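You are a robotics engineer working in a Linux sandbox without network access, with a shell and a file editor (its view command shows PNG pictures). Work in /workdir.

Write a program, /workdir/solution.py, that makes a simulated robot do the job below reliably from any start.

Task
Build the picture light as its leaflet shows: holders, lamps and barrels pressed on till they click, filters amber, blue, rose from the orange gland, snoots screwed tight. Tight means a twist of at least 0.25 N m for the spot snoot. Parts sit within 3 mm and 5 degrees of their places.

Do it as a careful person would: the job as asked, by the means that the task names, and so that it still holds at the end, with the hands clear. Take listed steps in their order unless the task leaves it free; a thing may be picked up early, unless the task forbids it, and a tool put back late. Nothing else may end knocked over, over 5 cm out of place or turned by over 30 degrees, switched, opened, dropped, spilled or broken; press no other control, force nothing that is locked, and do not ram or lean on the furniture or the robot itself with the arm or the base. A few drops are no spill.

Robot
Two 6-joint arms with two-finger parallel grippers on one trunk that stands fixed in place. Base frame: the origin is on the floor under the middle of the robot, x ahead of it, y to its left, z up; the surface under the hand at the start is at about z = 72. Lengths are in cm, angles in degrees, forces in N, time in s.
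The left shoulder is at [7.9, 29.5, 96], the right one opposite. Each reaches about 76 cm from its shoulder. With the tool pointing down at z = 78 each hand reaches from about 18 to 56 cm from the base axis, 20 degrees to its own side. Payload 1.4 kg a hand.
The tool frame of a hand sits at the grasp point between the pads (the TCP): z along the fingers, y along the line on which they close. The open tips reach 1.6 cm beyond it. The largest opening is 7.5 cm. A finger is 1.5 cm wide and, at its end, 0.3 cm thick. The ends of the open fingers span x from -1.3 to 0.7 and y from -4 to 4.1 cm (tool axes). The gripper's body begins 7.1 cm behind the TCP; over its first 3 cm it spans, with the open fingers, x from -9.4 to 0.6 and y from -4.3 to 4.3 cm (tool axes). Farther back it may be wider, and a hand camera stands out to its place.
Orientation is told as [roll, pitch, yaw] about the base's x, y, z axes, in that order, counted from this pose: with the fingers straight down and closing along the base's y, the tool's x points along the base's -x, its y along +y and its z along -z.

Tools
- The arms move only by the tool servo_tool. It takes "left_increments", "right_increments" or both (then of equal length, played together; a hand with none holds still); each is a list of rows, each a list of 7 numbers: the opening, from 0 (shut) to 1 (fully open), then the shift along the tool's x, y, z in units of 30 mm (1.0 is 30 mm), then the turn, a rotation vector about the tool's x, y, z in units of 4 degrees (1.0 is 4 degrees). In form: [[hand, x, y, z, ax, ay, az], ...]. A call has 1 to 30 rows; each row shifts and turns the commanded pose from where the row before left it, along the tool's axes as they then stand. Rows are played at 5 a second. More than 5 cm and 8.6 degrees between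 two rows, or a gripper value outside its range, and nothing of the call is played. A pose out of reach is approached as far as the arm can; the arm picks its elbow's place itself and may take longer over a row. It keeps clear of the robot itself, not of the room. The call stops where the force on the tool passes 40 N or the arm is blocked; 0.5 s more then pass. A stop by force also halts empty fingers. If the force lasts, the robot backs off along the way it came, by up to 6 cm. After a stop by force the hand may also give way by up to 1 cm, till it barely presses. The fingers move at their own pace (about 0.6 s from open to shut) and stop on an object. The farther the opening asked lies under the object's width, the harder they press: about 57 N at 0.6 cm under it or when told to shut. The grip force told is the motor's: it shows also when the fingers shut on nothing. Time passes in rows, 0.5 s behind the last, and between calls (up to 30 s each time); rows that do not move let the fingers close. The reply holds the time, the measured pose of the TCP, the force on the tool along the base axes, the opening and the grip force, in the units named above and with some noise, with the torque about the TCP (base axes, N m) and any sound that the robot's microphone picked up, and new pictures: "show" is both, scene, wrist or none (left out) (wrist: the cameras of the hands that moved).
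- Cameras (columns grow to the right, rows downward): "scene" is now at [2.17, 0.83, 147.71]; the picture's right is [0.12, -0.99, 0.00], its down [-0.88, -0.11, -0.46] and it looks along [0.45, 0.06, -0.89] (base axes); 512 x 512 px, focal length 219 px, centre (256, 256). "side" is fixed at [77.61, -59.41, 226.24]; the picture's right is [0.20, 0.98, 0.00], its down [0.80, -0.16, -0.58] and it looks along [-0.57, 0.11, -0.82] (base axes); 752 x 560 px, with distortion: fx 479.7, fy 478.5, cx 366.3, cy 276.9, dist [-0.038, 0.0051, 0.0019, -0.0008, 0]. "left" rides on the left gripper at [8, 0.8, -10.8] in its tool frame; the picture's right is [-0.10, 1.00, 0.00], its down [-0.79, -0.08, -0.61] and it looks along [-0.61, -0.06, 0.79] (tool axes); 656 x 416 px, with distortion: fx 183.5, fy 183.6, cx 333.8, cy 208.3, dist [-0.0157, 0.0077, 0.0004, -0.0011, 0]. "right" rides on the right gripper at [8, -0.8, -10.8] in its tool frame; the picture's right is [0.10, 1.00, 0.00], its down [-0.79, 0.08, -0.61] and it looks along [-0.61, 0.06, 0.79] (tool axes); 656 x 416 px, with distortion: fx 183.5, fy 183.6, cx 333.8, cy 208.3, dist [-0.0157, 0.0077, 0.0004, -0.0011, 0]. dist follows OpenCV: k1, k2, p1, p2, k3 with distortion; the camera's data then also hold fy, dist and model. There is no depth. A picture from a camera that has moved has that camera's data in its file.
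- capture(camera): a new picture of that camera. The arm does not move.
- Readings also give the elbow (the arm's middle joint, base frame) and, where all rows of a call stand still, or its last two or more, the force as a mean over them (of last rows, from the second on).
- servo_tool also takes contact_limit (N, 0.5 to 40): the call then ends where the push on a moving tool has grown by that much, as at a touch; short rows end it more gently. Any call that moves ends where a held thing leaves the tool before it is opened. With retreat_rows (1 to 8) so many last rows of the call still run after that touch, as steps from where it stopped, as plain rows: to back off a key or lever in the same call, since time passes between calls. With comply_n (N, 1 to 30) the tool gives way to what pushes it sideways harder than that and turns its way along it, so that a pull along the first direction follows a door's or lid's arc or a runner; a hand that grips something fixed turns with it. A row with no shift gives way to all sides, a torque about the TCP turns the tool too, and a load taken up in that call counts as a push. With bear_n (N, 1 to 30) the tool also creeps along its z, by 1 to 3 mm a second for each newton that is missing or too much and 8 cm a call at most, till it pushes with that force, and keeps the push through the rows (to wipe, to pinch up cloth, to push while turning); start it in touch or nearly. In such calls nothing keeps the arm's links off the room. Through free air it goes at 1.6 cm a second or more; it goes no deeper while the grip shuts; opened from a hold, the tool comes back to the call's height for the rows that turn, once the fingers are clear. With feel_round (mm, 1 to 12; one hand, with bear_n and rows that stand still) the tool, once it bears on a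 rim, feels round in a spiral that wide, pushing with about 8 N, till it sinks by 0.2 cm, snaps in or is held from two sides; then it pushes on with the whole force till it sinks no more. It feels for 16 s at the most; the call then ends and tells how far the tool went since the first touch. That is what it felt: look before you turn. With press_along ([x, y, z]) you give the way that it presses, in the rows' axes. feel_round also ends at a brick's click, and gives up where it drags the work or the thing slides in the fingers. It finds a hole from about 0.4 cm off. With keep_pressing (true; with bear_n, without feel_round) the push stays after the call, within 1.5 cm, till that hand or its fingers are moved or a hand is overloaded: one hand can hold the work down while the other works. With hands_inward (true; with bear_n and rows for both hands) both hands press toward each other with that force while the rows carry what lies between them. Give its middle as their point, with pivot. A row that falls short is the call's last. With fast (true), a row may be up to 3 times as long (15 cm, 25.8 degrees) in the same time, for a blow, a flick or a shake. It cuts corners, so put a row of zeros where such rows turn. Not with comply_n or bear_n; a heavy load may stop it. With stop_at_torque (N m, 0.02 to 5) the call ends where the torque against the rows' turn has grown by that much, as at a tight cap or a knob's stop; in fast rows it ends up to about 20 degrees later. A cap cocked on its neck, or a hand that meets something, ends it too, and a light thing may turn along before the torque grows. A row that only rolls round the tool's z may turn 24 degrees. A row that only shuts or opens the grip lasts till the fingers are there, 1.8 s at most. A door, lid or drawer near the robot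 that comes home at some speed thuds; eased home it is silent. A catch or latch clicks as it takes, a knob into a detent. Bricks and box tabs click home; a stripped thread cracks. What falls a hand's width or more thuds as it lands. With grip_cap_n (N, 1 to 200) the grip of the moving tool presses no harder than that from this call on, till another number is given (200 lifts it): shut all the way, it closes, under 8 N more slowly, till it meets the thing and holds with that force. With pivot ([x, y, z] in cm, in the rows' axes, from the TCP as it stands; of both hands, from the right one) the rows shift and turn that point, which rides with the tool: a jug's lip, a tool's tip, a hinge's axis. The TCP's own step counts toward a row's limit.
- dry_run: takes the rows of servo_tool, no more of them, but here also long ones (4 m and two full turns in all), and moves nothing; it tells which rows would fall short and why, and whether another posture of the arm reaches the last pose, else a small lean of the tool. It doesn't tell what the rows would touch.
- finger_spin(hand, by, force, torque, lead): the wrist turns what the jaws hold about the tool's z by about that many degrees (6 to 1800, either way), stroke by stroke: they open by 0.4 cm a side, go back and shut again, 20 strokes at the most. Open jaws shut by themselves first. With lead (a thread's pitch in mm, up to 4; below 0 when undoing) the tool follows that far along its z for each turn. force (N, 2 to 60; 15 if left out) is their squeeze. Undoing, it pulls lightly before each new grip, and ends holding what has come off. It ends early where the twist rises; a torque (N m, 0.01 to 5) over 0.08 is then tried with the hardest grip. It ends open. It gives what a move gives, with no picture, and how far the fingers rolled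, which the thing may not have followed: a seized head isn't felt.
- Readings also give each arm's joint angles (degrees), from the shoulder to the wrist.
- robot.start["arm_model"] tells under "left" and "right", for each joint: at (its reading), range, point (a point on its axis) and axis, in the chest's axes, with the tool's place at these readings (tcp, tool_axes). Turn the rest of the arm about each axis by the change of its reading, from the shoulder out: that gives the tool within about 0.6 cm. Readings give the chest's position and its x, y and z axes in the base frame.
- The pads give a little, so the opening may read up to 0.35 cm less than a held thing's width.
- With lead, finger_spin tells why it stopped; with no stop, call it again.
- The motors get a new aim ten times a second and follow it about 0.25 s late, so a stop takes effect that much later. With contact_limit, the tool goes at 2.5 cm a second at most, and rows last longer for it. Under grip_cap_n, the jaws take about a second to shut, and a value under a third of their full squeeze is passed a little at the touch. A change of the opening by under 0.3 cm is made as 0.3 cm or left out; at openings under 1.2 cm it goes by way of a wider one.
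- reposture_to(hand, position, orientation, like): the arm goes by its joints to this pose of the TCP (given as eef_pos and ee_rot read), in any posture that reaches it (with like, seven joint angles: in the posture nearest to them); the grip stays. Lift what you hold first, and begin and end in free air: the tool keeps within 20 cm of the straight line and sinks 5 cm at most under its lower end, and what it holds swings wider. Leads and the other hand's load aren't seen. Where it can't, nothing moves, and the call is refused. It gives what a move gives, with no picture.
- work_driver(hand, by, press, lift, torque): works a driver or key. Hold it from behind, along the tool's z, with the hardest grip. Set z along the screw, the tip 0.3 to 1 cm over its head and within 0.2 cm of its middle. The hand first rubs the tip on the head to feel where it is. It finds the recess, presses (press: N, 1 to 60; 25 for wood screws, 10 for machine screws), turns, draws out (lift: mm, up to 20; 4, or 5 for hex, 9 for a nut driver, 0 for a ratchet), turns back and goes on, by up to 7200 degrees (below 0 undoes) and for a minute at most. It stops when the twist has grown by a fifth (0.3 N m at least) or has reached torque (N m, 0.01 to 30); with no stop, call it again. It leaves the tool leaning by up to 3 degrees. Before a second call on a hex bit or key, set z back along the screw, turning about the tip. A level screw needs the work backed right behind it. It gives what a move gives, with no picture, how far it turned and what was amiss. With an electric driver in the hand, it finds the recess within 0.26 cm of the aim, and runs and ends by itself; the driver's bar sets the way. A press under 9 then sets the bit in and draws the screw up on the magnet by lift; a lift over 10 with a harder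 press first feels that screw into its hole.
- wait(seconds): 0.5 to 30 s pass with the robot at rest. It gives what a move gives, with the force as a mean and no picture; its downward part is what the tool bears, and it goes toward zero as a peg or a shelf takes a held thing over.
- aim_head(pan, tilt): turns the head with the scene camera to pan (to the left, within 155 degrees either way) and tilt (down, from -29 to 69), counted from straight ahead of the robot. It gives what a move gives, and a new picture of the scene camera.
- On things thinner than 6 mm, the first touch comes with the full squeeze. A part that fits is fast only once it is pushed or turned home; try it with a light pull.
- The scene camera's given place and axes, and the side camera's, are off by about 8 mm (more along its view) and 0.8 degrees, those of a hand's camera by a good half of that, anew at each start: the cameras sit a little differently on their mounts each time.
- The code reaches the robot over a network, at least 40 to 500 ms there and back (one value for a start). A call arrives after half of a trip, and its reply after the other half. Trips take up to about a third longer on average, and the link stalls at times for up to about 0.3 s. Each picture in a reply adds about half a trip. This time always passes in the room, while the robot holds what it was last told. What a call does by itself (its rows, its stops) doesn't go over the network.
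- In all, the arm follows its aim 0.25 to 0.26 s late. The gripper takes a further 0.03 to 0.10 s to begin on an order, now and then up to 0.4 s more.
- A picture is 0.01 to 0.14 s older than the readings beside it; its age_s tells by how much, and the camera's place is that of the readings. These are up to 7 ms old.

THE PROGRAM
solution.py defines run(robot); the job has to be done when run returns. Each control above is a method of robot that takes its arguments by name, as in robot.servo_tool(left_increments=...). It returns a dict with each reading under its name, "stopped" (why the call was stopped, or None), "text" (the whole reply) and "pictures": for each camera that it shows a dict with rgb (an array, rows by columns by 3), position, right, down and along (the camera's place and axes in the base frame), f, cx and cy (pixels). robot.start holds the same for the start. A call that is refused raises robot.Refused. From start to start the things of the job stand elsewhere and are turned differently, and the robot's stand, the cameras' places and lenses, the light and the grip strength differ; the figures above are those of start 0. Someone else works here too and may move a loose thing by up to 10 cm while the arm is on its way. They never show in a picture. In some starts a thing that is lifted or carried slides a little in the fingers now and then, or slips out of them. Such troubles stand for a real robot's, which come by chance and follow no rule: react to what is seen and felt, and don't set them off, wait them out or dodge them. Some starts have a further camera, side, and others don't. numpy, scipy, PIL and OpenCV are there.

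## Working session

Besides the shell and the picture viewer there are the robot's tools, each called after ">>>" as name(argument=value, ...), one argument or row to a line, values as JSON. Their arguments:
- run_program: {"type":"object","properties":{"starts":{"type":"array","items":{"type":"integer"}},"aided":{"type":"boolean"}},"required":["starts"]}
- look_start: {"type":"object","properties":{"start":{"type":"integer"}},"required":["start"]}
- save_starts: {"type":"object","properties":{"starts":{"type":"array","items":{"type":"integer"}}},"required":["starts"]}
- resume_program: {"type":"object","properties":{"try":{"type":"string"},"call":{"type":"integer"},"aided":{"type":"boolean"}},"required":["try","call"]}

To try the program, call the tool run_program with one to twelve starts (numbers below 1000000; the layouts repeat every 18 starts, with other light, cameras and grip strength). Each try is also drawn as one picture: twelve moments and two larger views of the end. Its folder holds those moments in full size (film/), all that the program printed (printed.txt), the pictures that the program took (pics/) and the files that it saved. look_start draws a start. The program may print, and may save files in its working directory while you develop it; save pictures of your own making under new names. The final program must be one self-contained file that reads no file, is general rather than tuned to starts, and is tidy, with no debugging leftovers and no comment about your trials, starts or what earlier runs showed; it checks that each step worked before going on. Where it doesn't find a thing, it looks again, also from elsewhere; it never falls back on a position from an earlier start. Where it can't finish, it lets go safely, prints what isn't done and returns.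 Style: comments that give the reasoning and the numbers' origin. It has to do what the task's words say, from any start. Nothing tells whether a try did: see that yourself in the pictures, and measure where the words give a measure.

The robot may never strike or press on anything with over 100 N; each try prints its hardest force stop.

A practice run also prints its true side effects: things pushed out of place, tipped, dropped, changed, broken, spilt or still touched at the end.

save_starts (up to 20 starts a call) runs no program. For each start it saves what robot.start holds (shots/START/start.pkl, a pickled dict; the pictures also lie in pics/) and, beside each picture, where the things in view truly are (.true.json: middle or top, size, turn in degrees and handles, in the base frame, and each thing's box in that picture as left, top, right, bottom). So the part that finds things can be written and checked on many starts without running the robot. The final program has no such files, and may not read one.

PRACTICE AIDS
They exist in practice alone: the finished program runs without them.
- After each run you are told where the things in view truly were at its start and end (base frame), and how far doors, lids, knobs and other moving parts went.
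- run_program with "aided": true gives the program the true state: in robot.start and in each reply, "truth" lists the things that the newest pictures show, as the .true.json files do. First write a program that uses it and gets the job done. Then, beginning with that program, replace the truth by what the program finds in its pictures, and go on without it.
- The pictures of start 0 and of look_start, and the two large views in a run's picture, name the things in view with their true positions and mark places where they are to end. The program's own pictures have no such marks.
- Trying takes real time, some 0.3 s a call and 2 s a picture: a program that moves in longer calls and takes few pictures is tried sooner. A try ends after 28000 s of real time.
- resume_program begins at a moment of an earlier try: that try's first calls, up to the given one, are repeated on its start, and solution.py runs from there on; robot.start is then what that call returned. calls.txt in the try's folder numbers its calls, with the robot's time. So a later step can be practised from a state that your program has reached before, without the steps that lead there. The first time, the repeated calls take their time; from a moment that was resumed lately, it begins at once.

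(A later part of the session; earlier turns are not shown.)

```bash
cd /workdir; cat dev/src/70_handling.py dev/src/75_mount.py
```

```text
# ---------------------------------------------------------------------------
# Taking a part and putting it down
# ---------------------------------------------------------------------------

LYING = (0.6, 0.6, 0.05, 0.3, 0.3, 8)  # how far a resting part may be off where it was seen


def stand_up(bench):
    """Set all that is built upright on the bar."""
    for slot, station in enumerate(bench.stations):
        for kind, part in station.items():
            part.frame = seat_of(bench, kind, slot)


def see_held(bench, view, fresh=False):
    """Measure how the held part sits in the fingers. Tells whether it shows there.

    One picture hardly tells the distance. So a part fresh from the board is taken to be at
    the height that it had there, and later it is taken to slide only downwards.
    """
    held = view.arm.held
    axes = turn(2, heading(view.tool[:3, 1]) - 90)
    fits = []
    for sunk, swung in [(0, 0), (0, 0), (0.5, 0), (1, 0), *((sunk, swung) for sunk in (0, 0.6) for swung in (-24, -12, 12, 24))]:
        # The grasp tells the part's tilt better than a picture does, so at first it is kept.
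        spread = ((0.3, 0.3, 0.03) if fresh else (0.02, 0.1, 0.3)) + ((2, 2, 3) if fits else (0.2, 0.4, 1 + 2 * fresh))
        held.frame = shifted(view.tool @ pose(rotation=turn(1, swung)) @ held.grip, -sunk * Z)
        pivot = pose((held.frame @ held.hold.frame)[:3, 3], axes)
        share = fit_things([view], [held], bench.scene(), spread, (5, 4, 3, 2, 1.5), pivot)
        fits.append((share + 0.15 * (not fits) + 0.08 * (len(fits) == 1), inverse(view.tool) @ held.frame))
        if len(fits) > 1 and max(fit[0] for fit in fits) > 0.7:
            break
    note("held", held.kind, np.round([fit[0] for fit in fits], 2), "lean", lean_of(max(fits, key=lambda fit: fit[0])[1]).round(1), "moved", max(fits, key=lambda fit: fit[0])[1][:3, 3] - held.grip[:3, 3])
    share, grip = max(fits, key=lambda fit: fit[0])
    held.grip = grip if share > 0.35 else held.grip
    held.frame = view.tool @ held.grip
    return share > 0.35


def find_bar(bench, views, reach):
    """Fit the bar anew within this reach, with all that is built on it. Returns how well it shows."""
    bar, others = bench.bar, bench.scene(bench.bar, *bench.built)
    guesses = [bar.at(bar.frame @ pose(rotation=turn(2, yaw))) for yaw in np.arange(-3 * reach, 3.1 * reach, 1.5)]
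    score, guess = best_guesses(views, guesses, others, lattice(reach, 0.1 + 0.015 * reach))[0]
    bar.frame = guess.frame
    stand_up(bench)
    fit_things(views, [bar], bench.scene(), (0.3, 0.3, 0.001, 0.001, 0.001, 1), (4, 3, 2, 1.5))
    stand_up(bench)
    return score


def fit_to_bar(bench, view):
    """Correct the view by the bar, which stands loose and may have slid. Returns the share of it that fits."""
    held = [view.arm.held] if view.arm.held else []
    share = fit_camera(view, [bench.bar], bench.scene() + held)[0]
    if share < 0.8:
        before, camera = bench.bar.frame, view.camera
        view.place()
        find_bar(bench, [view], 1.5)
        anew = fit_camera(view, [bench.bar], bench.scene() + held)[0]
        note("bar slid?", round(share, 2), round(anew, 2), bench.bar.frame[:2, 3] - before[:2, 3], to_vector(bench.bar.frame[:3, :3] @ before[:3, :3].T))
        if anew > max(share + 0.1, 0.5):
            return anew
        bench.bar.frame = before
        stand_up(bench)
        view.place(camera)
    return share


def look_round(bench, arm, fresh=False):
    """A picture from where the arm is, by which its model and its hold are set right."""
    view = arm.view()
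    if arm.held:
        see_held(bench, view, fresh)
    shares = fit_camera(view, [bench.bar, bench.board], [*bench.scene(), *filter(None, [arm.held])])
    note("round", shares)
    bench.bar_lost |= shares[0] < 0.25
    arm.trust(view)
    return view


def plug_turn(view, lamp):
    """How clearly the lamp's plug shows (0.2 to 0.7 if it does), and how far it is turned.

    The plug is a light oblong on a darker ground, at its place within the reflector's rim. The
    reflector's highlight has far more contrast, so only the directions of the edges count.
    """
    slopes = view.slopes.mean(-1)
    directions = slopes / np.hypot(np.linalg.norm(slopes, axis=-1, keepdims=True), 0.03)
    middle = view.pixels(lamp.frame[:3, 3])
    shifts = lattice(16, 0.5)[:, None, :2]  # pixels: out here, the hands may be 1.4 cm off each other

    def match(solid, spin, polarity):
        """A score for each size and shift of the solid's outline."""
        thing = Thing("lamp", lamp.frame @ pose(rotation=turn(2, spin)), [solid])
        points, normals, _ = Edges.expected(view, thing, [], 1.5)
        pixels = view.pixels(apply(thing.frame, points))
        inwards = normals * np.sign(np.sum(normals * (pixels.mean(0) - pixels), 1))[:, None]
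        found = np.array([cv2.remap(directions, np.float32(middle + size * (pixels - middle) + shifts), None, cv2.INTER_LINEAR)
                          for size in (0.92, 0.98, 1.04)])
        along = np.sum(found * inwards[:, ::-1] * [1, -1], -1)
        return np.mean(polarity(np.sum(found * inwards, -1)) - np.abs(along), -1)

    rim = match(lamp.solids[2], 0, np.abs)
    scores = np.array([np.max(match(lamp.solids[0], spin, np.positive) + 0.5 * rim) for spin in range(0, 180, 3)])
    # The best turn must stand out from those more than 25 degrees off it.
    best, apart = scores.argmax(), wrapped(np.arange(60) - scores.argmax(), 60)
    near = np.maximum(scores - scores[best] + 0.06, 0) * (np.abs(apart) < 5)
    return scores[best] - scores[np.abs(apart) > 8].max(), 3 * (best + np.average(apart, weights=near))


def see_plug(bench, arm):
    """Hold the lamp out to the other camera, to learn how its plug is turned.

    The reflector hides the plug from above, and on the board it stands in its own shade.
    """
    lamp = arm.held
    # The plug points across to the other arm, where that can look at it within 20 degrees of its axis.
    across = turn(2, -80 * arm.outward) @ turn(1, -80) @ turn(2, np.arange(0, 360, 10))
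    heights = np.array([91, 96, 101])
    choices = backward(arm.base, pose([38, 0, 0] + heights[:, None, None] * Z, across) @ inverse(lamp.grip))
    bench.clear_away(arm.other)
    roomy = (arm_room(arm, choices, arm.state.width, bench.obstacles(arm)) > 2.5) & (trunk_room(arm, choices) > 1)
    merits = np.minimum(joint_room(choices), 12) - 0.5 * heights[:, None] - 0.03 * np.abs(choices - arm.joints).max(-1) - 99 * ~roomy
    bench.move(arm, choices[np.unravel_index(merits.argmax(), merits.shape)])
    lamp.frame = arm.tool @ lamp.grip
    for lean, yaw in ((70, 90), (60, 110), (60, 80)):
        view = bench.look_at(arm.other, lamp.frame[:3, 3], 16, lean, yaw * arm.outward)
        lead, spin = plug_turn(view, lamp) if view else (0, 0)
        note("plug", round(lead, 2), round(spin, 1), lamp.frame[:3, 3], view and angle_between(lamp.frame[:3, 3] - view.eye, lamp.frame[:3, 2]).round())
        if lead > 0.15:
            lamp.grip = lamp.grip @ pose(rotation=turn(2, spin))
            return
    raise Trouble("the lamp's plug does not show clearly")


def go_above(bench, arm, tool, height, push=2):
    """Travel to a height over the tool pose, and make sure that the robot would go on down."""
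    arm.task = tool
    above = backward(arm.base, shifted(tool, height * Z))
    ready = with_elbow(arm.base, above, backward(arm.base, tool)[2])  # the elbow may then rest on the way down
    bench.travel(arm, ready if abs(np.sum((ready - above)[1:4])) < 4 and joint_room(ready) > 0 else above)
    if not arm.allows(arm.line_to(tool), push):
        raise Trouble("the robot will not take its hand there")


def reach_for(arm, tool):
    """Bring the open hand down to the tool pose, again if it stops off it."""
    for _ in range(3):
        path = arm.line_to(shifted(tool, max(arm.tool[2, 3] - tool[2, 3] - 1.5, 2) * Z), tool)
        miss, last_step = arm.come_down(path, contact_limit=20), path[-1] - path[-2]
        note("reach", miss, "step", last_step, "lag", arm.state.lag, "lean", to_vector(arm.tool[:3, :3] @ tool[:3, :3].T))
        lags = np.clip(np.sign(last_step) * arm.state.lag, 0.6 * FRICTION, 1.3 * FRICTION)
        arm.friction += 0.5 * (np.abs(last_step) > 0.8) * (lags - arm.friction)
        if abs(miss[2]) < 0.2 and np.linalg.norm(miss) < 0.3:
            return
    if np.linalg.norm(miss) > 0.6:
        raise Trouble("the hand is held up on its way")


def least_likeness(part):
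    """How well one picture must show a part at its known place. A lamp mirrors, and shows fainter."""
    return 0.33 if part.kind == "lamp" else 0.42


def recognise(bench, views, part, least_score):
    """Fit the part anew where it lies, give or take a centimetre. Tells whether it shows there."""
    others, seen = [Thing("desk", bench.board.frame), *bench.scene(part)], as_seen(part.kind, part.frame)
    shifts = lattice(1, 0.08)
    scores = edge_match(views, seen, others, shifts) - 0.05 * np.linalg.norm(shifts, axis=1)
    seen.frame = shifted(seen.frame, shifts[scores.argmax()])
    round_and_upright = part.kind != "holder" and abs(part.frame[2, 2]) > 0.99
    fit_things(views, [seen], others, (*LYING[:5], 0.01 if round_and_upright else LYING[5]), (5, 4, 3, 2, 1.5))
    score = edge_match(views, seen, others, lattice(0.1 * (len(views) > 1), 0.1), apart=True)[0]
    note("seen", len(views), score.round(2), seen.frame[:3, 3] - part.frame[:3, 3], to_vector(seen.frame[:3, :3] @ part.frame[:3, :3].T))
    if score > least_score:
        part.frame = seen.frame
    return score > least_score


def look_again(bench, part, least_score):
    """Where the part did not show from above, something may have been in the way. If not, it counts as missing."""
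    views = views_of(bench, part.middle, 19)
    if not views or not recognise(bench, views, part, least_score):
        bench.lose(part)
        raise Trouble(f"the {part.kind} is not where it was")


def take(bench, arm, part, hold, grip, least_score):
    """Go to the part, see that it is still there, grasp it and lift it."""
    part.hold, part.tries, arm.opening = hold, 0, pick_opening(hold)
    go_above(bench, arm, part.frame @ inverse(grip), APPROACH)
    if not recognise(bench, [look_round(bench, arm)], part, least_score):
        look_again(bench, part, least_score)
        go_above(bench, arm, part.frame @ inverse(grip), APPROACH)
        look_round(bench, arm)
    reach_for(arm, part.frame @ inverse(grip))
    bench.lose(part)  # till it is safe in the fingers
    arm.grip(0)
    note("width", arm.state.width)
    if abs(arm.state.width - part.hold.width) > 0.45:
        raise Trouble(f"the fingers did not close on the {part.kind} as planned")
    # The fingers draw the part to their middle and square it to their faces.
    grip = inverse(arm.tool) @ part.frame
    centre = grip @ part.hold.frame
    squared = nudged(centre, np.r_[0, -centre[1, 3], 0, np.degrees(np.cross(centre[:3, 2], unit(centre[:3, 2] * [1, 0, 1])))])
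    part.grip, arm.held = squared @ inverse(centre) @ grip, part
    arm.follow(arm.line_to(shifted(arm.tool, [0, 0, 4])), 1.5)
    arm.task = bench.last_place = None
    look_round(bench, arm, fresh=True)


def let_go(arm):
    """Open the fingers a little and lift them off."""
    width, arm.held = arm.state.width, None
    arm.grip(width + 1.4)
    arm.follow(arm.line_to(shifted(arm.tool, APPROACH * Z)), 1.5)
    arm.task = None


def put_down(bench, arm, frame):
    part = arm.held
    go_above(bench, arm, frame @ inverse(part.grip), 4)
    look_round(bench, arm)
    tool = frame @ inverse(part.grip)
    miss = arm.come_down(arm.line_to(shifted(tool, Z), shifted(tool, -0.25 * Z)), contact_limit=20) - 0.25 * Z
    note("put down", miss)
    if miss[2] > 0.6:
        raise Trouble(f"something lies under the {part.kind}")
    part.frame = shifted(frame, miss * [1, 1, 0])
    part.frame = laid_flat(bench, part)
    bench.loose.append(part)
    let_go(arm)
    if not recognise(bench, [look_round(bench, arm)], part, least_likeness(part)):
        look_again(bench, part, least_likeness(part))

# ---------------------------------------------------------------------------
# Mounting a part
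# ---------------------------------------------------------------------------

LAMP_TOP = 2.6  # cm over the barrel's entry
OVER_FILTER = 1.05  # cm over its seat: a snoot stands on its filter at 1.5, on its barrel's rim at 0.75


class Search:
    """Where a socket may truly be, from where it seems to be, judged by how deep each try sank."""

    CELL = 0.04

    def __init__(self, part, fingers, fixed, sightline, free):
        steps, entry = np.arange(-110, 111) * self.CELL, part.frame
        ground = entry[:3, 3] + np.stack(np.meshgrid(steps, steps, [0], indexing="ij"), -1).reshape(-1, 3)

        def heights(things, side):
            eye = entry[:3, 3] + 2000 * side * Z
            rays = unit(ground - eye)
            return np.clip(2000 * side + cast(eye, rays, things)[0] * rays[:, 2], -9, 9).reshape(len(steps), -1)

        def sinks(thing):
            under = heights([thing], -1)
            under[:30] = under[-30:] = under[:, :30] = under[:, -30:] = 9
            rows, columns = np.nonzero(under < 1.2)
            return np.array([[np.min(under[rows, columns] - top[rows + i, columns + j], initial=free)
                              for j in range(-30, 31)] for i in range(-30, 31)])

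        # Chamfers and the play of the stack forgive about one cell on each side.
        top = cv2.erode(heights(fixed, 1), np.ones((3, 3)))
        alone = sinks(part)
        # In its socket, the part sinks less than `free` where the fingers meet the rim before.
        self.sunk = min(alone.max(), max(sinks(fingers)[alone > alone.max() - 0.05].min(), 0.2))
        self.sinks = np.minimum(alone, self.sunk)
        self.offsets = np.stack(np.meshgrid(*[steps[95:-95]] * 3, indexing="ij"), -1)
        # A picture tells least of the distance along its line of sight.
        along = self.offsets @ sightline
        across = np.linalg.norm(self.offsets - along[..., None] * sightline, axis=-1)
        self.belief = (1 + (along / 0.4)**2 + (across / 0.17)**2)**-4.0

    def best(self):
        """The offset at which the part is likeliest to go in."""
        chances = fftconvolve(self.belief.sum(2), cv2.GaussianBlur(1.0 * (self.sinks > self.sunk - 0.05), (0, 0), 1.5), "same")
        height = np.average(self.offsets[..., 2], weights=self.belief)
        return np.r_[self.offsets[np.unravel_index(chances.argmax(), chances.shape)][0, :2], height]

    def learn(self, reached):
        """Take in where the part came to rest; gives the chance that this is in the socket."""
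        beside = reached - self.offsets
        rows, columns = np.moveaxis(np.clip(np.round(beside[..., :2] / self.CELL).astype(int) + 30, 0, 60), -1, 0)
        surprise = np.minimum(-beside[..., 2], self.sunk) - self.sinks[rows, columns]
        self.belief *= 0.03 + cv2.GaussianBlur(np.exp(-0.5 * (surprise / 0.07)**2), (0, 0), 1.2)
        self.inside = cv2.dilate(1.0 * (self.sinks[rows, columns] > self.sunk - 0.05), np.ones((3, 3))) * (surprise > -0.1)
        return np.average(self.inside, weights=self.belief)

    def refute(self):
        """Take in that the last try was not in the socket after all."""
        self.belief *= 1 - 0.85 * self.inside


class Mounting:
    """Brings the part that an arm holds into its socket and fixes it there.

    The fits leave about half a millimetre, but a joint that starts to slide jumps by half a
    degree, which is 4 mm for the shoulder. So the large joints only bring the part near. The
    wrist, backed off and returned, sets it over the socket; the shoulder alone then lowers it.
    """

    def __init__(self, bench, arm, slot, spin):
        self.bench, self.arm, self.slot, self.spin = bench, arm, slot, spin
        self.kind, self.stack = arm.held.kind, list(bench.stations[slot].values())
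        self.offset, self.clicks = np.zeros(6), arm.clicks

    @property
    def seat(self):
        return seat_of(self.bench, self.kind, self.slot) @ pose(rotation=turn(2, self.spin))

    @property
    def entry(self):
        return nudged(tilted(self.arm, self.kind, shifted(self.seat, KINDS[self.kind].entry * Z)), self.offset)

    @property
    def part(self):
        return self.arm.tool @ self.arm.held.grip

    @property
    def depth(self):
        return self.entry[2, 3] - self.part[2, 3]

    @property
    def height(self):
        return self.part[2, 3] - self.seat[2, 3]

    @property
    def caught(self):
        """Whether the part may be fast, so that lifting it would drag the bar. A snoot's thread takes at once."""
        if self.kind == "snoot":
            return self.height < OVER_FILTER and np.linalg.norm((self.part - self.seat)[:2, 3]) < 0.8
        return self.arm.clicks > self.clicks

    def joints_for(self, frame):
        return backward(self.arm.base, frame @ inverse(self.arm.held.grip))

    def sight(self):
        """Measure the part, the hand and the socket in one picture."""
        bench, held, view = self.bench, self.arm.held, self.arm.view()
        stand_up(bench)
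        if not see_held(bench, view):
            raise Trouble(f"the {held.kind} does not show in the fingers")
        share = fit_to_bar(bench, view)
        note("bar", round(share, 2))
        if share < 0.35:
            bench.bar_lost = True
            raise Trouble("the bar is not where it was")
        held.frame = view.tool @ held.grip
        self.arm.trust(view)
        if self.stack:
            # A holder has some degrees of play in its slot, and all on it sways with it.
            q = fit_things([view], self.stack, [*bench.scene(), held], (0.12, 0.12, 0.04, 1.5, 1.5, 1.5),
                       (6, 4, 3, 2, 1.5), self.stack[0].frame @ pose(0.6 * Z))
            note("stack", round(q, 2), to_vector(self.stack[0].frame[:3, :3] @ seat_of(bench, "holder", self.slot)[:3, :3].T), self.stack[0].frame[:3, 3] - seat_of(bench, "holder", self.slot)[:3, 3])
        self.sightline = unit(held.middle - view.eye)

    def lowering(self):
        """The joints' turns that bring the part to its entry, by shoulder and wrist.

        Also gives where it would land by the shoulder alone (x, y, z and turn, from the entry),
        and the slopes of these four by the joints.
        """
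        part, entry = self.part, self.entry
        slopes = jacobian(self.arm.base, self.arm.joints, part[:3, 3])[[0, 1, 2, 5]]
        wanted = np.r_[entry[:3, 3] - part[:3, 3], to_vector(entry[:3, :3] @ part[:3, :3].T)[2] * (self.kind in KEYED)]
        free = [1, 3, 4, 5] if self.kind in KEYED else [1, 3, 4]
        turns = np.zeros(6)
        turns[free] = np.linalg.solve(slopes[:len(free), free], wanted[:len(free)])
        return turns, slopes[:, 1] * wanted[2] / slopes[2, 1] - wanted, slopes

    def set_wrist(self, tolerance=0.07):
        arm = self.arm
        for _ in range(4):
            turns, landing, slopes = self.lowering()
            if np.hypot(*landing[:2]) < tolerance and abs(landing[3]) < 0.8:
                return
            sideways = np.linalg.norm(slopes[:2] - np.outer(slopes[:2, 1], slopes[2] / slopes[2, 1]), axis=0)
            needed = np.r_[0, 0, 0, (np.abs(turns) * sideways > 0.6 * tolerance)[3:5], abs(landing[3]) > 0.7]
            way = needed * np.where(slopes[2] > 0, -1, 1)  # backing off then lifts the part
            goal = arm.state.joints + needed * turns
            arm.send([goal - 1.6 * way, goal - 1.6 * way, goal + way * arm.lags], 2)
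            arm.lags += 0.3 * needed * (np.clip(way * arm.state.lag, 0.4, 1.1) - arm.lags)

    def swing(self, height):
        """Bring the part to this height over its entry by the shoulder alone."""
        change = np.eye(6)[1] * (self.depth + height) / self.lowering()[2][2, 1]
        change += FRICTION * np.sign(change)
        self.arm.send([self.arm.state.joints + share * change for share in (0.5, 0.7, 0.85, 1)], 2)

    def hover(self, height):
        """Come down to this height over the entry, on the arc that the shoulder will follow."""
        joints = self.joints_for(self.entry)
        joints[1] += height / jacobian(self.arm.base, joints, self.entry[:3, 3])[2, 1]
        tool = forward(self.arm.base, joints)
        self.arm.follow(self.arm.line_to(shifted(tool, 0.9 * Z), tool), 0.8, rest=2)

    def pass_lamp(self):
        """Bring the barrel's lower end down round its lamp, which leaves it 4 mm on each side."""
        for attempt in range(6):
            self.offset[:3] = turn(2, 140 * attempt) @ [0.25 * (attempt > 1), 0, LAMP_TOP]
            self.hover(0.9)
            self.set_wrist(tolerance=0.1)
            self.swing(-0.9)
            note("lamp passed?", self.part[:3, 3] - self.entry[:3, 3])
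            if self.depth > 0.45:
                self.offset[:3] = 0
                return
            self.swing(1.2)
            self.sight()
        raise Trouble("the barrel does not pass over its lamp")

    def approach(self):
        """Bring the part over its socket; gives the search for that, and a height that is clear of it."""
        arm = self.arm
        # A lamp stands in the way of its barrel, which must first be set right over it.
        proud = [part for part in self.stack if (self.kind, part.kind) == ("barrel", "lamp")]
        go_above(self.bench, arm, self.entry @ inverse(arm.held.grip), 4 + LAMP_TOP * bool(proud), HARDEST if self.kind in CLICKING else 8)
        self.sight()
        if proud:
            self.pass_lamp()
        hand = Thing("hand", self.entry @ inverse(arm.held.grip), hand_solids(arm.state.width)[:2])
        search = Search(arm.held.at(self.entry), hand, [self.bench.bar, *(part for part in self.stack if part not in proud)],
                        self.sightline, 0.3 if self.kind in CLICKING else 0.42)
        note("hover", round(0.55 - search.sinks[22:-22, 22:-22].min(), 2), "sunk", search.sunk, "in-area mm2", 0.16 * np.sum(search.sinks >= search.sunk - 0.05), search.best())
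        return search, 0.55 - search.sinks[22:-22, 22:-22].min()

    def rise(self, height):
        """Swing up clear of the socket; a sticking shoulder may need telling twice."""
        for _ in range(2):
            if self.depth > -0.3:
                self.swing(height + 0.2)

    def enter(self, fix=True):
        """Try the part on its socket till it is in, each time where that is now likeliest."""
        fix = fix and self.kind in CLICKING
        search, height = self.approach()
        self.hover(height)
        self.set_wrist(tolerance=0.12)
        for attempt in range(16):
            if attempt % 3 == 0:
                self.sight()
            self.offset = np.r_[search.best(), 0, 0, (self.kind in KEYED) * min(attempt / 2, 5) * np.sin(2.4 * attempt)]
            self.set_wrist()
            self.swing(-0.45 - search.sunk)
            if self.caught:
                return
            reached = self.part[:3, 3] - self.entry[:3, 3] + self.offset[:3]
            chance = search.learn(reached)
            note("peck", attempt, "aim", 10 * self.offset[:3], "reached", 10 * reached, "chance", round(chance, 2), truth_near(self.arm.reply, self.seat[:3, 3], 1.5, self.kind))
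            # A light press does no harm and often slips the part in, so it is tried on a small chance.
            if chance < (0.1 if fix else 0.6):
                self.rise(height)
                continue
            self.straighten()
            if self.press(attempt) if fix else self.height < KINDS[self.kind].entry - search.sunk + 0.17:
                return
            search.refute()
            self.hover(height)
        raise Trouble(f"the {self.kind} does not find its socket")

    def slip_on(self):
        """Hook the snoot's far edge over its barrel, tip it upright and wiggle it down onto the thread."""
        arm, height = self.arm, self.approach()[1]
        outwards = unit((self.seat - arm.base)[:3, 3] * [1, 1, 0])
        for attempt in range(6):
            self.offset[:3] = 0.05 * outwards + 0.08 * attempt * turn(2, 140 * attempt + 40) @ outwards
            self.hover(height)
            self.sight()
            self.set_wrist(tolerance=0.1)
            self.swing(-0.6)
            note("snoot down", self.part[:3, 3] - self.seat[:3, 3], tz(self))
            arm.wiggle(self.part[:3, 3], 3, inwards=1.5)
            self.straighten()
            for sideways in (3.5, 4.5, 5.5):
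                note("snoot", tz(self))
                if self.height > 0.45:  # on its thread, it is 0.25 over its seat
                    arm.wiggle(self.part[:3, 3], sideways)
            note("snoot end", tz(self))
            if self.height < OVER_FILTER:
                return
        raise Trouble("the snoot does not find its barrel")

    def mount(self):
        try:
            if self.kind == "snoot":
                self.slip_on()
            else:
                self.enter()
        except Trouble:
            if not self.caught:
                raise

    def straighten(self):
        """Tip the part upright about its lower end, which a light push keeps in the socket."""
        for _ in range(2):
            part = self.part
            tilt = np.degrees(np.cross(part[:3, 2], Z))
            if np.linalg.norm(tilt) > 1:
                path = [self.joints_for(nudged(part, np.r_[0, 0, 0, share * tilt])) for share in np.linspace(0.2, 1, 5)]
                self.arm.follow(path, 1.0, push=6)
                note("straight", np.degrees(np.cross(self.part[:3, 2], Z)), self.part[:3, 3] - self.seat[:3, 3], self.arm.state.force)

    def press(self, attempt):
        """Push straight down, harder and harder, till the part clicks."""
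        arm = self.arm
        anchor, per_newton = arm.state.joints, arm.lead(arm.joints, self.part[:3, 3], -Z)
        force = 6
        for goal in (14, 22, 28, 33, 38, 44):
            try:
                arm.send(anchor + np.outer(np.linspace(force, goal, 4 if force else 9)[1:], per_newton), 2)
                force = goal
            except Trouble:
                force = 0  # the robot took the wrist's lag for a block, and has eased off
            note("press", goal, self.part[:3, 3] - self.seat[:3, 3], arm.state.force, arm.clicks > self.clicks)
            # At 14 N, what is in its socket has sunk half way to its seat. A part on the rim is spared
            # the hard push, though less and less, since its height may be misjudged.
            on_rim = goal == 14 and self.height > 0.6 * KINDS[self.kind].entry + 0.08 + 0.02 * attempt
            if self.caught or on_rim or abs(arm.state.width - arm.held.hold.width) > 0.5:
                break
        if force:
            arm.send(anchor + np.outer(np.linspace(force, 2, 5)[1:], per_newton), 2)
        note("unloaded", self.part[:3, 3] - self.seat[:3, 3], arm.state.force)
        return self.caught
```

```bash
cd /workdir; cat dev/src/90_main.py dev/src/77_screw.py; cat dev/xdo.py; cat dev/mk.sh
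```

```text
# ---------------------------------------------------------------------------
# The job
# ---------------------------------------------------------------------------

EASY = 4  # up to this cost, no better way is looked for


def back_off(bench):
    """After trouble: learn whether the hands still hold their parts, and raise them."""
    for arm in bench.arms:
        arm.failed, arm.task = arm.failed + [arm.task] * (arm.task is not None), None
        if arm.held and abs(arm.state.width - arm.held.hold.width) > 0.5:
            bench.last_place, arm.held = arm.tool[:3, 3], None
        if not arm.held and arm.state.grip > 5:
            with suppress(Trouble):
                arm.grip(arm.state.width + 2)
        if arm_room(arm, arm.joints, arm.state.width, bench.scene(), enough=6) < 5:
            with suppress(Trouble):
                arm.follow(arm.line_to(shifted(arm.tool, APPROACH * Z)), 1.0, contact_limit=25)


class Stage:
    """One step of the leaflet: a part of this kind goes on at each of the slots."""

    def __init__(self, bench, kind, slots):
        self.bench, self.kind, self.all_slots = bench, kind, slots
        self.plan, self.spare, self.troubles, self.last_trouble = None, {}, 0, "too many steps"

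    @property
    def slots(self):
        return [slot for slot in self.all_slots if self.kind not in self.bench.stations[slot]]

    @property
    def unfinished(self):
        stations = self.bench.stations
        return [slot for slot in self.all_slots if slot in self.slots or not stations[slot][self.kind].fast]

    def fetch(self, plan):
        """Take up the part of this plan."""
        cost, arm, hold, grip = plan.first_grasp()
        if cost > EASY:
            plan.allow_stops()
            cost, arm, hold, grip = plan.first_grasp()
        note("FETCH", self.kind, plan.part.middle, "tilt", int(angle_between(plan.part.frame[:3, 2], Z)), "slot", plan.slot, arm.side, "cost", round(cost, 1), "lean", lean_of(grip).round(), "width", hold.width)
        if cost == np.inf:
            self.bench.lose(plan.part)
            raise Trouble(f"no hand can get at the {self.kind}")
        self.plan = plan
        # A part that is found at its place again and again is there, though it shows badly.
        take(self.bench, arm, plan.part, hold, grip, least_likeness(plan.part) - 0.03 * min(self.troubles, 4))

    def choose(self):
        """Share out the parts among the slots, and begin with the easiest."""
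        parts = [part for part in self.bench.loose if part.kind == self.kind]
        plans = [{slot: Plan(self.bench, part, slot) for slot in self.slots} for part in parts]
        costs = [{slot: min(plan.first_grasp()[0], 12) for slot, plan in own.items()} for own in plans]
        totals = {slots: sum(own[slot] for own, slot in zip(costs, slots)) for slots in permutations(self.slots, len(parts))}
        best = min(totals, key=totals.get)
        k = min(range(len(parts)), key=lambda k: costs[k][best[k]])
        self.spare = {slot: min(total for slots, total in totals.items() if slots[k] == slot) - costs[k][slot]
                      for slot in self.slots}
        return plans[k][best[k]]

    def best_seat(self, arm, keyed):
        """The cost, slot and turn with which the held part is best mounted, minding the other parts."""
        seats = [(*(values[0] for values in seat_costs(self.bench, arm, self.kind, slot, arm.held.grip[None], keyed)), slot)
                 for slot in self.slots]
        return min(seats, key=lambda seat: seat[0] + self.spare[seat[2]])

    def set_aside(self, arm, limit=np.inf):
        """Put the held part down, unless that costs more than the limit."""
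        cost, frame = self.plan.best_stop(arm)
        note("stop?", round(cost, 1), round(limit, 1), frame[:3, 3], int(angle_between(frame[:3, 2], Z)))
        if cost <= limit:
            put_down(self.bench, arm, frame if cost < np.inf else any_stop(self.bench, arm))
        return cost <= limit

    def stand_by(self, arm):
        """Stand a lamp with its pins in a holder's slot, to be taken from a side that suits its plug."""
        lamp, (_, spin, slot) = arm.held, self.best_seat(arm, False)
        mounting = Mounting(self.bench, arm, slot, spin)
        mounting.enter(fix=False)
        lamp.frame = shifted(mounting.seat, KINDS["lamp"].entry * Z)
        self.bench.loose.append(lamp)
        let_go(arm)

    def deliver(self, arm):
        """Mount the held part, or put it down where it can be taken better."""
        bench, part = self.bench, arm.held
        cost, spin, slot = self.best_seat(arm, self.kind == "holder")
        # Where mounting fails again and again, the fault may lie in how the part is held.
        cost = cost + 30 * max(part.tries - 1, 0) if part.hold is self.plan.hold else np.inf
        if cost > EASY and self.set_aside(arm, cost):
            return
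        part.tries += 1
        if self.kind == "lamp":
            see_plug(bench, arm)
            least, (cost, spin, slot) = cost, self.best_seat(arm, True)
            if cost > least + STANDING_BY:
                self.stand_by(arm)
                return
        note("MOUNT", self.kind, slot, "cost", round(cost, 1), "spin", spin)
        Mounting(bench, arm, slot, spin).mount()
        part.frame, part.fast, part.turned = seat_of(bench, self.kind, slot), self.kind in CLICKING, 0
        bench.stations[slot][self.kind] = part
        let_go(arm)

    def inspect(self, slot, highest, aside, tilt):
        """See that a part lies on its barrel within these bounds; if not, it is to be mounted anew."""
        bench, station = self.bench, self.bench.stations[slot]
        views = views_of(bench, station[self.kind].middle, 17, lean=25)
        mounted = station.pop(self.kind)
        fit_things(views, list(station.values()), bench.scene(), (0.12, 0.12, 0.04, 1.5, 1.5, 1.5), (4, 3, 2, 1.5),
                   station["holder"].frame @ pose(0.6 * Z))
        score, part = on_socket(bench, views, self.kind, slot)
        off = inverse(station["barrel"].frame @ pose(KINDS[self.kind].seat * Z)) @ part.frame
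        note("INSPECT", self.kind, round(score, 2), off[:3, 3], angle_between(off[:3, 2], Z).round(1), len(views), truth_near(views[-1].arm.reply, part.middle, 1.5, self.kind))
        if score > 0.42 and off[2, 3] < highest and np.hypot(*off[:2, 3]) < aside and angle_between(off[:3, 2], Z) < tilt:
            station[self.kind] = mounted
            return
        bench.loose += [part] * int(score > FOUND)
        bench.last_place = part.middle
        raise Trouble(f"the {self.kind} does not lie as it should on its barrel")

    def finish(self, slot):
        """Make sure of a filter, or screw a snoot tight."""
        part = self.bench.stations[slot][self.kind]
        if self.kind == "snoot":
            # From the rim it drops in as it is turned. If it has not after four turns, its thread is not in.
            self.inspect(slot, OVER_FILTER if part.turned < 1400 else 0.45, 0.6, 16)
            Screwing(self.bench, slot).tighten()
        else:
            # With one side on the rim, a filter is 0.3 cm too high and tilted by 8 degrees.
            self.inspect(slot, 0.22, 0.33, 4.5)
            part.fast = True

    def step(self):
        bench = self.bench
        holding = [arm for arm in bench.arms if arm.held]
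        placed = [slot for slot in self.unfinished if slot not in self.slots]
        if bench.bar_lost:
            find_bar_again(bench)
        elif holding:
            self.deliver(holding[0])
        elif placed:
            self.finish(placed[0])
        elif self.kind in bench.missing and (bench.last_place is not None or bench.missing.count(self.kind) == len(self.slots)):
            find_again(bench, self.kind, self.slots, self.troubles)
            bench.last_place = None
            if bench.missing.count(self.kind) == len(self.slots):
                raise Trouble(f"no {self.kind} was found")
        else:
            self.fetch(self.choose())

    def carry_out(self):
        for _ in range(20 * len(self.all_slots)):
            if not self.unfinished or self.troubles > 5 + 3 * len(self.all_slots):
                break
            try:
                self.step()
            except Trouble as trouble:
                note("TROUBLE", trouble)
                self.troubles, self.last_trouble = self.troubles + 1, trouble
                back_off(self.bench)
            after_step(self)
        return not self.unfinished


def clear_behind(bench):
    """Bring forward the parts that the growing light would put out of reach."""
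    def ease(part):
        hold = KINDS[part.kind].hold
        return handling(bench, part, part.frame[None], grips_of(part.kind, hold), hold).min()

    for part in [part for part in bench.loose if part.kind != "holder"]:
        now = ease(part)
        for slot, station in enumerate(bench.stations):
            for kind in list(KINDS)[:list(KINDS).index(part.kind) + 1]:
                station[kind] = Thing(kind, seat_of(bench, kind, slot))
        later = ease(part)
        bench.stations = [{}, {}, {}]
        if later > max(now + 2, EASY):
            stage = Stage(bench, part.kind, [])
            try:
                stage.fetch(Plan(bench, part, None))
            except Trouble:
                back_off(bench)
            empty_hands(stage)


def empty_hands(stage):
    """Put down what a hand holds: at a good place if that works, else wherever it comes to rest."""
    for arm in stage.bench.arms:
        for _ in range(3):
            try:
                if arm.held:
                    stage.set_aside(arm)
            except Trouble:
                back_off(stage.bench)


def prepare(bench):
    """Find everything; returns the leaflet's steps."""
    TAG[0] = "cal"
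    views = calibrate(bench)
    TAG[0] = "survey"
    survey(bench, views)
    TAG[0] = "close"; pickle.dump(bench.calibration.numbers, open("cal.pkl", "wb"))
    order = find_gland(bench, views)
    find_neighbours(bench, views)
    find_parts(bench, views)
    if bench.missing:
        find_parts(bench, fitted(bench, overview(bench, 40)) + views)
    TAG[0] = None; compare(bench); checkpoint("found", order)
    return order


def stages_for(bench, order):
    return [Stage(bench, kind, [order[FILTERS.index(kind)]] if kind in FILTERS else order) for kind in KINDS]


def build(bench):
    """Follow the leaflet, step by step. Returns what is left undone."""
    try:
        order = prepare(bench)
    except Trouble as trouble:
        return f"nothing is mounted, since {trouble}"
    clear_behind(bench)
    stages = stages_for(bench, order)
    for stage in stages:
        if not stage.carry_out():
            empty_hands(stage)
            left = ", ".join(f"{len(own.unfinished)} x {own.kind}" for own in stages if own.unfinished)
            return f"still to mount: {left} ({stage.last_trouble})"
    return None


def run(robot):
    bench = Bench(robot)
    undone = build(bench)
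    for arm in bench.arms:
        with suppress(Trouble):
            bench.clear_away(arm)
    print(f"Not done: {undone}." if undone else "The picture light is built.")


class Screwing:
    """Turns a snoot that sits on its barrel till it is tight.

    Its thread is right-handed and three turns long. A far snoot is reached only with the hand
    leaning, so the strokes go about the snoot's axis and not about the tool's.
    """

    HOLD = KINDS["snoot"].hold
    OPENING = HOLD.width + 1.4
    TIGHT = 0.38  # N m over the twist of free turning: the 0.25 asked, and more than the reading's error

    def __init__(self, bench, slot):
        self.bench, self.snoot, self.free_twists = bench, bench.stations[slot]["snoot"], [0.09]
        stand_up(bench)
        swings, options = np.arange(-130, 131, 10), []
        for self.arm in bench.arms:
            for self.lean in range(-30, 51, 5):
                costs = cramp(bench, self.arm, self.tools(swings), self.OPENING, bench.stations[slot].values())
                # Long strokes are quicker. Their last 10 degrees are kept for drawing tight.
                options += [(costs[low:high + 1].max() + 30 / (high - low - 1), self.arm, self.lean, swings[high], swings[low + 1])
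                            for low in range(len(swings)) for high in range(low + 3, min(low + 14, len(swings)))]
        cost, self.arm, self.lean, self.first, self.last = min(options, key=lambda option: option[0])
        note("sweep", round(cost, 1), self.arm.side, self.lean, self.first, self.last)
        if cost == np.inf:
            raise Trouble("no hand has room to turn the snoot")

    @property
    def outward(self):
        return heading(self.snoot.frame[:3, 3] - self.arm.base[:3, 3])

    @property
    def swing(self):
        return wrapped(heading(self.arm.tool[:3, 1]) - 90 - self.outward)

    @property
    def twist(self):
        """What resists the turn about the snoot's axis, in N m."""
        state, lever = self.arm.state, self.arm.tool[:3, 3] - self.snoot.frame[:3, 3]
        return state.torque[2] + np.cross(lever, state.force)[2] / 100

    def tools(self, swings):
        return pose(self.snoot.frame[:3, 3] + 0.15 * Z) @ inverse(grip_at(self.HOLD, self.lean, self.outward + swings))

    def swing_to(self, goal, pace, **options):
        """Take the hand round the snoot, `pace` degrees a row."""
        swings = np.linspace(self.swing, goal, int(abs(goal - self.swing) / 7.5) + 2)[1:]
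        self.arm.follow(list(backward(self.arm.base, self.tools(swings))), pace / 2, rest=2, **options)

    def grasp_at(self, swing):
        if self.arm.state.grip > 5:
            self.arm.grip(self.OPENING)
        self.swing_to(swing, 8)
        self.arm.grip(0)
        if abs(self.arm.state.width - self.HOLD.width) > 0.4:
            raise Trouble("the fingers did not close on the snoot")

    def draw_tight(self):
        """Turn on in small steps, and tell whether the twist comes."""
        twists = []
        for goal in self.swing - 1.5 * np.arange(1, 8):
            self.swing_to(goal, 1.5, push=5)
            twists.append(self.twist - np.median(self.free_twists))
            if min(twists[-2:]) > self.TIGHT and len(twists) > 1:
                break
        note("draw", np.round(twists, 2), tr(self.arm, self.snoot.frame[:3, 3]))
        # Where the barrel turns along in its holder first, the twist stays lower.
        return np.mean(twists[-2:]) > 0.28

    def stroke(self):
        """One stroke clockwise. Tells whether the snoot then holds."""
        self.grasp_at(self.first)
        if self.snoot.turned < 150:  # it may still hang on the rim
            self.arm.wiggle(self.snoot.frame[:3, 3], 4.5)
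        start, holds = self.swing, False
        while not holds and self.swing > self.last + 4:
            try:
                # A stop comes 0.25 s late, so the last half turn goes slowly.
                self.swing_to(self.last, 8 if self.snoot.turned + start - self.last < 950 else 2, push=5, stop_at_torque=0.2)
                self.free_twists.append(self.twist)
                break
            except Trouble:
                holds = self.draw_tight()
        self.snoot.turned += start - self.swing
        note("stroke", round(self.snoot.turned), round(self.twist, 2), self.arm.state.force, tr(self.arm, self.snoot.frame[:3, 3]))
        return holds

    def undo(self):
        while self.snoot.turned > -60:
            self.grasp_at(self.last)
            self.swing_to(self.first, 8, stop_at_torque=0.8)
            self.snoot.turned -= self.first - self.last

    def tighten(self):
        """Turn the snoot till it is tight, for four turns at most."""
        arm, holds, limit = self.arm, False, self.snoot.turned + 1440
        arm.opening = FULL_OPENING
        go_above(self.bench, arm, self.tools(self.first), APPROACH)
        look_round(self.bench, arm)
        reach_for(arm, self.tools(self.first))
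        while not holds and self.snoot.turned < limit:
            holds = self.stroke()
        if holds and self.snoot.turned < 800:  # it has jammed askew
            self.undo()
            holds = False
        self.snoot.fast = holds
        with suppress(Trouble):
            self.swing_to(self.swing + 1, 1)
        let_go(arm)
        if not holds:
            raise Trouble("the snoot did not come tight")
def fetch1(B,kind,slot):
    G=holds(kind);best=[]
    for p in B.loose:
        if p.kind==kind and p.frame[2,2]>.99:
            pl=Plan(B,p,slot,G);c=pl.picks();best.append((c.min(),len(best),pl,*np.unravel_index(c.argmin(),c.shape)))
    c,_,pl,k,g=min(best);arm=B.arms[k];p=pl.part;note('FETCH',kind,arm.side,p.frame[:3,3],'cost',round(c,1),'lean',lean_of(G[g]))
    arm.opening=pick_opening(kind);B.travel(arm,backward(arm.base,shifted(p.frame@inverse(G[g]),APPROACH*Z)))
    v=look_round(B,arm);f=p.frame.copy();q=fit_things([v],[p],B.scene(),LYING[:5]+(LYING[5] if kind in KEYED else .01,),(8,6,4,3,2,1.5));note('seen',round(q,2),p.frame[:3,3]-f[:3,3],to_vector(p.frame[:3,:3]@f[:3,:3].T))
    take(B,arm,p,G[g])
    if kind=='lamp': see_plug(B,arm)
    c,t=seat_costs(B,arm,kind,slot,p.grip[None]);note('seat cost',c,t)
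    return Mounting(B,arm,slot,t[0])
def done(B,M):
    p=M.arm.held;p.frame=M.seat;B.stations[M.slot][p.kind]=p;let_go(M.arm);r=M.arm.robot.capture(camera=M.arm.side);note('TRUTH',truth_near(r,p.frame[:3,3]))
def tr(arm,c):
    r=arm.reply;o=''
    for t in r.get('truth',[]):
        if t['name']=='ceiling bar' or (NAMES.get(t['name']) in('snoot','barrel','holder') and np.hypot(*(np.array(t['centre'][:2])-c[:2]))<2): o+=' %s%.1f y%.0f'%(t['name'][-3:],t['centre'][2],t['yaw'])
    return o
def about(c,deg,tool): return pose(c)@pose(rotation=turn(2,deg))@pose(-c)@tool
def twist(arm,c):
    s=arm.state;return s.torque[2]+np.cross(arm.tool[:3,3]-c,s.force)[2]/100
def truth_all(B):
    T={}
    for e in LOG:
        for t in e['rep'].get('truth',[]): T[(t['name'],tuple(np.round(np.array(t['centre'])/1.5)))]=t
    T=list(T.values());b=[t for t in T if t['name']=='ceiling bar'][-1]
    M=B.bar.frame@pose(rotation=turn(2,180*(b['yaw']>0)))@inverse(pose([*b['centre'][:2],BOARD_TOP],turn(2,b['yaw']))@pose([.9,0,0]))
    return [(NAMES[t['name']],apply(M,np.array([t['centre']]))[0],t.get('tilt') or 0,t['yaw']) for t in T if t['name'] in NAMES]
def compare(B):
    T=truth_all(B);o=[]
    for p in B.loose:
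        k,c,t,y=min(T,key=lambda t:np.linalg.norm(t[1]-p.middle));e=np.linalg.norm(c-p.middle);dt=angle_between(p.frame[:3,2],Z)-t
        if k!=p.kind or e>.4 or abs(dt)>2 or t>5: o.append('%s%s t%d e%.1f dt%.0f'%('' if k==p.kind else 'WRONG ',p.kind,t,e,dt))
    note('RESULT',' | '.join(o),'MISSING',B.missing)
LIMIT=2700
def after_step(stage):
    if NOW[0]>LIMIT: raise RuntimeError('dev time limit')
    B=stage.bench;n=sum(p.fast for p in B.built)
    if not any(a.held for a in B.arms) and n!=getattr(B,'nck',0):
        B.nck=n;checkpoint('n%d'%n,B.order)
def job(robot,B,order,upto=7):
    if order is None: order=prepare(B)
    B.order=order
    if RESUME:
        for a in B.arms: a.forget_aim()
    if not B.built: clear_behind(B)
    for st in stages_for(B,order)[:upto]:
        if not st.carry_out(): note('GAVE UP',st.kind);empty_hands(st);return
    for a in B.arms: B.clear_away(a)
    note('ALL DONE')
Bench.last_place=None;Arm.clicks=0
Arm.task=None;Arm.failed=[]
Bench.bar_lost=False
def _ga(s,n):
    if n=='friction': s.friction=FRICTION.copy();return s.friction
    raise AttributeError(n)
Arm.__getattr__=_ga
Bench.order=None
#!/bin/bash
(cat /workdir/dev/src/*.py /workdir/dev/xpick.py /workdir/dev/xbase.py; cat) > /workdir/solution.py
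python3 -m pyflakes /workdir/solution.py 2>/dev/null | grep -i undefined; python3 -m py_compile /workdir/solution.py
```

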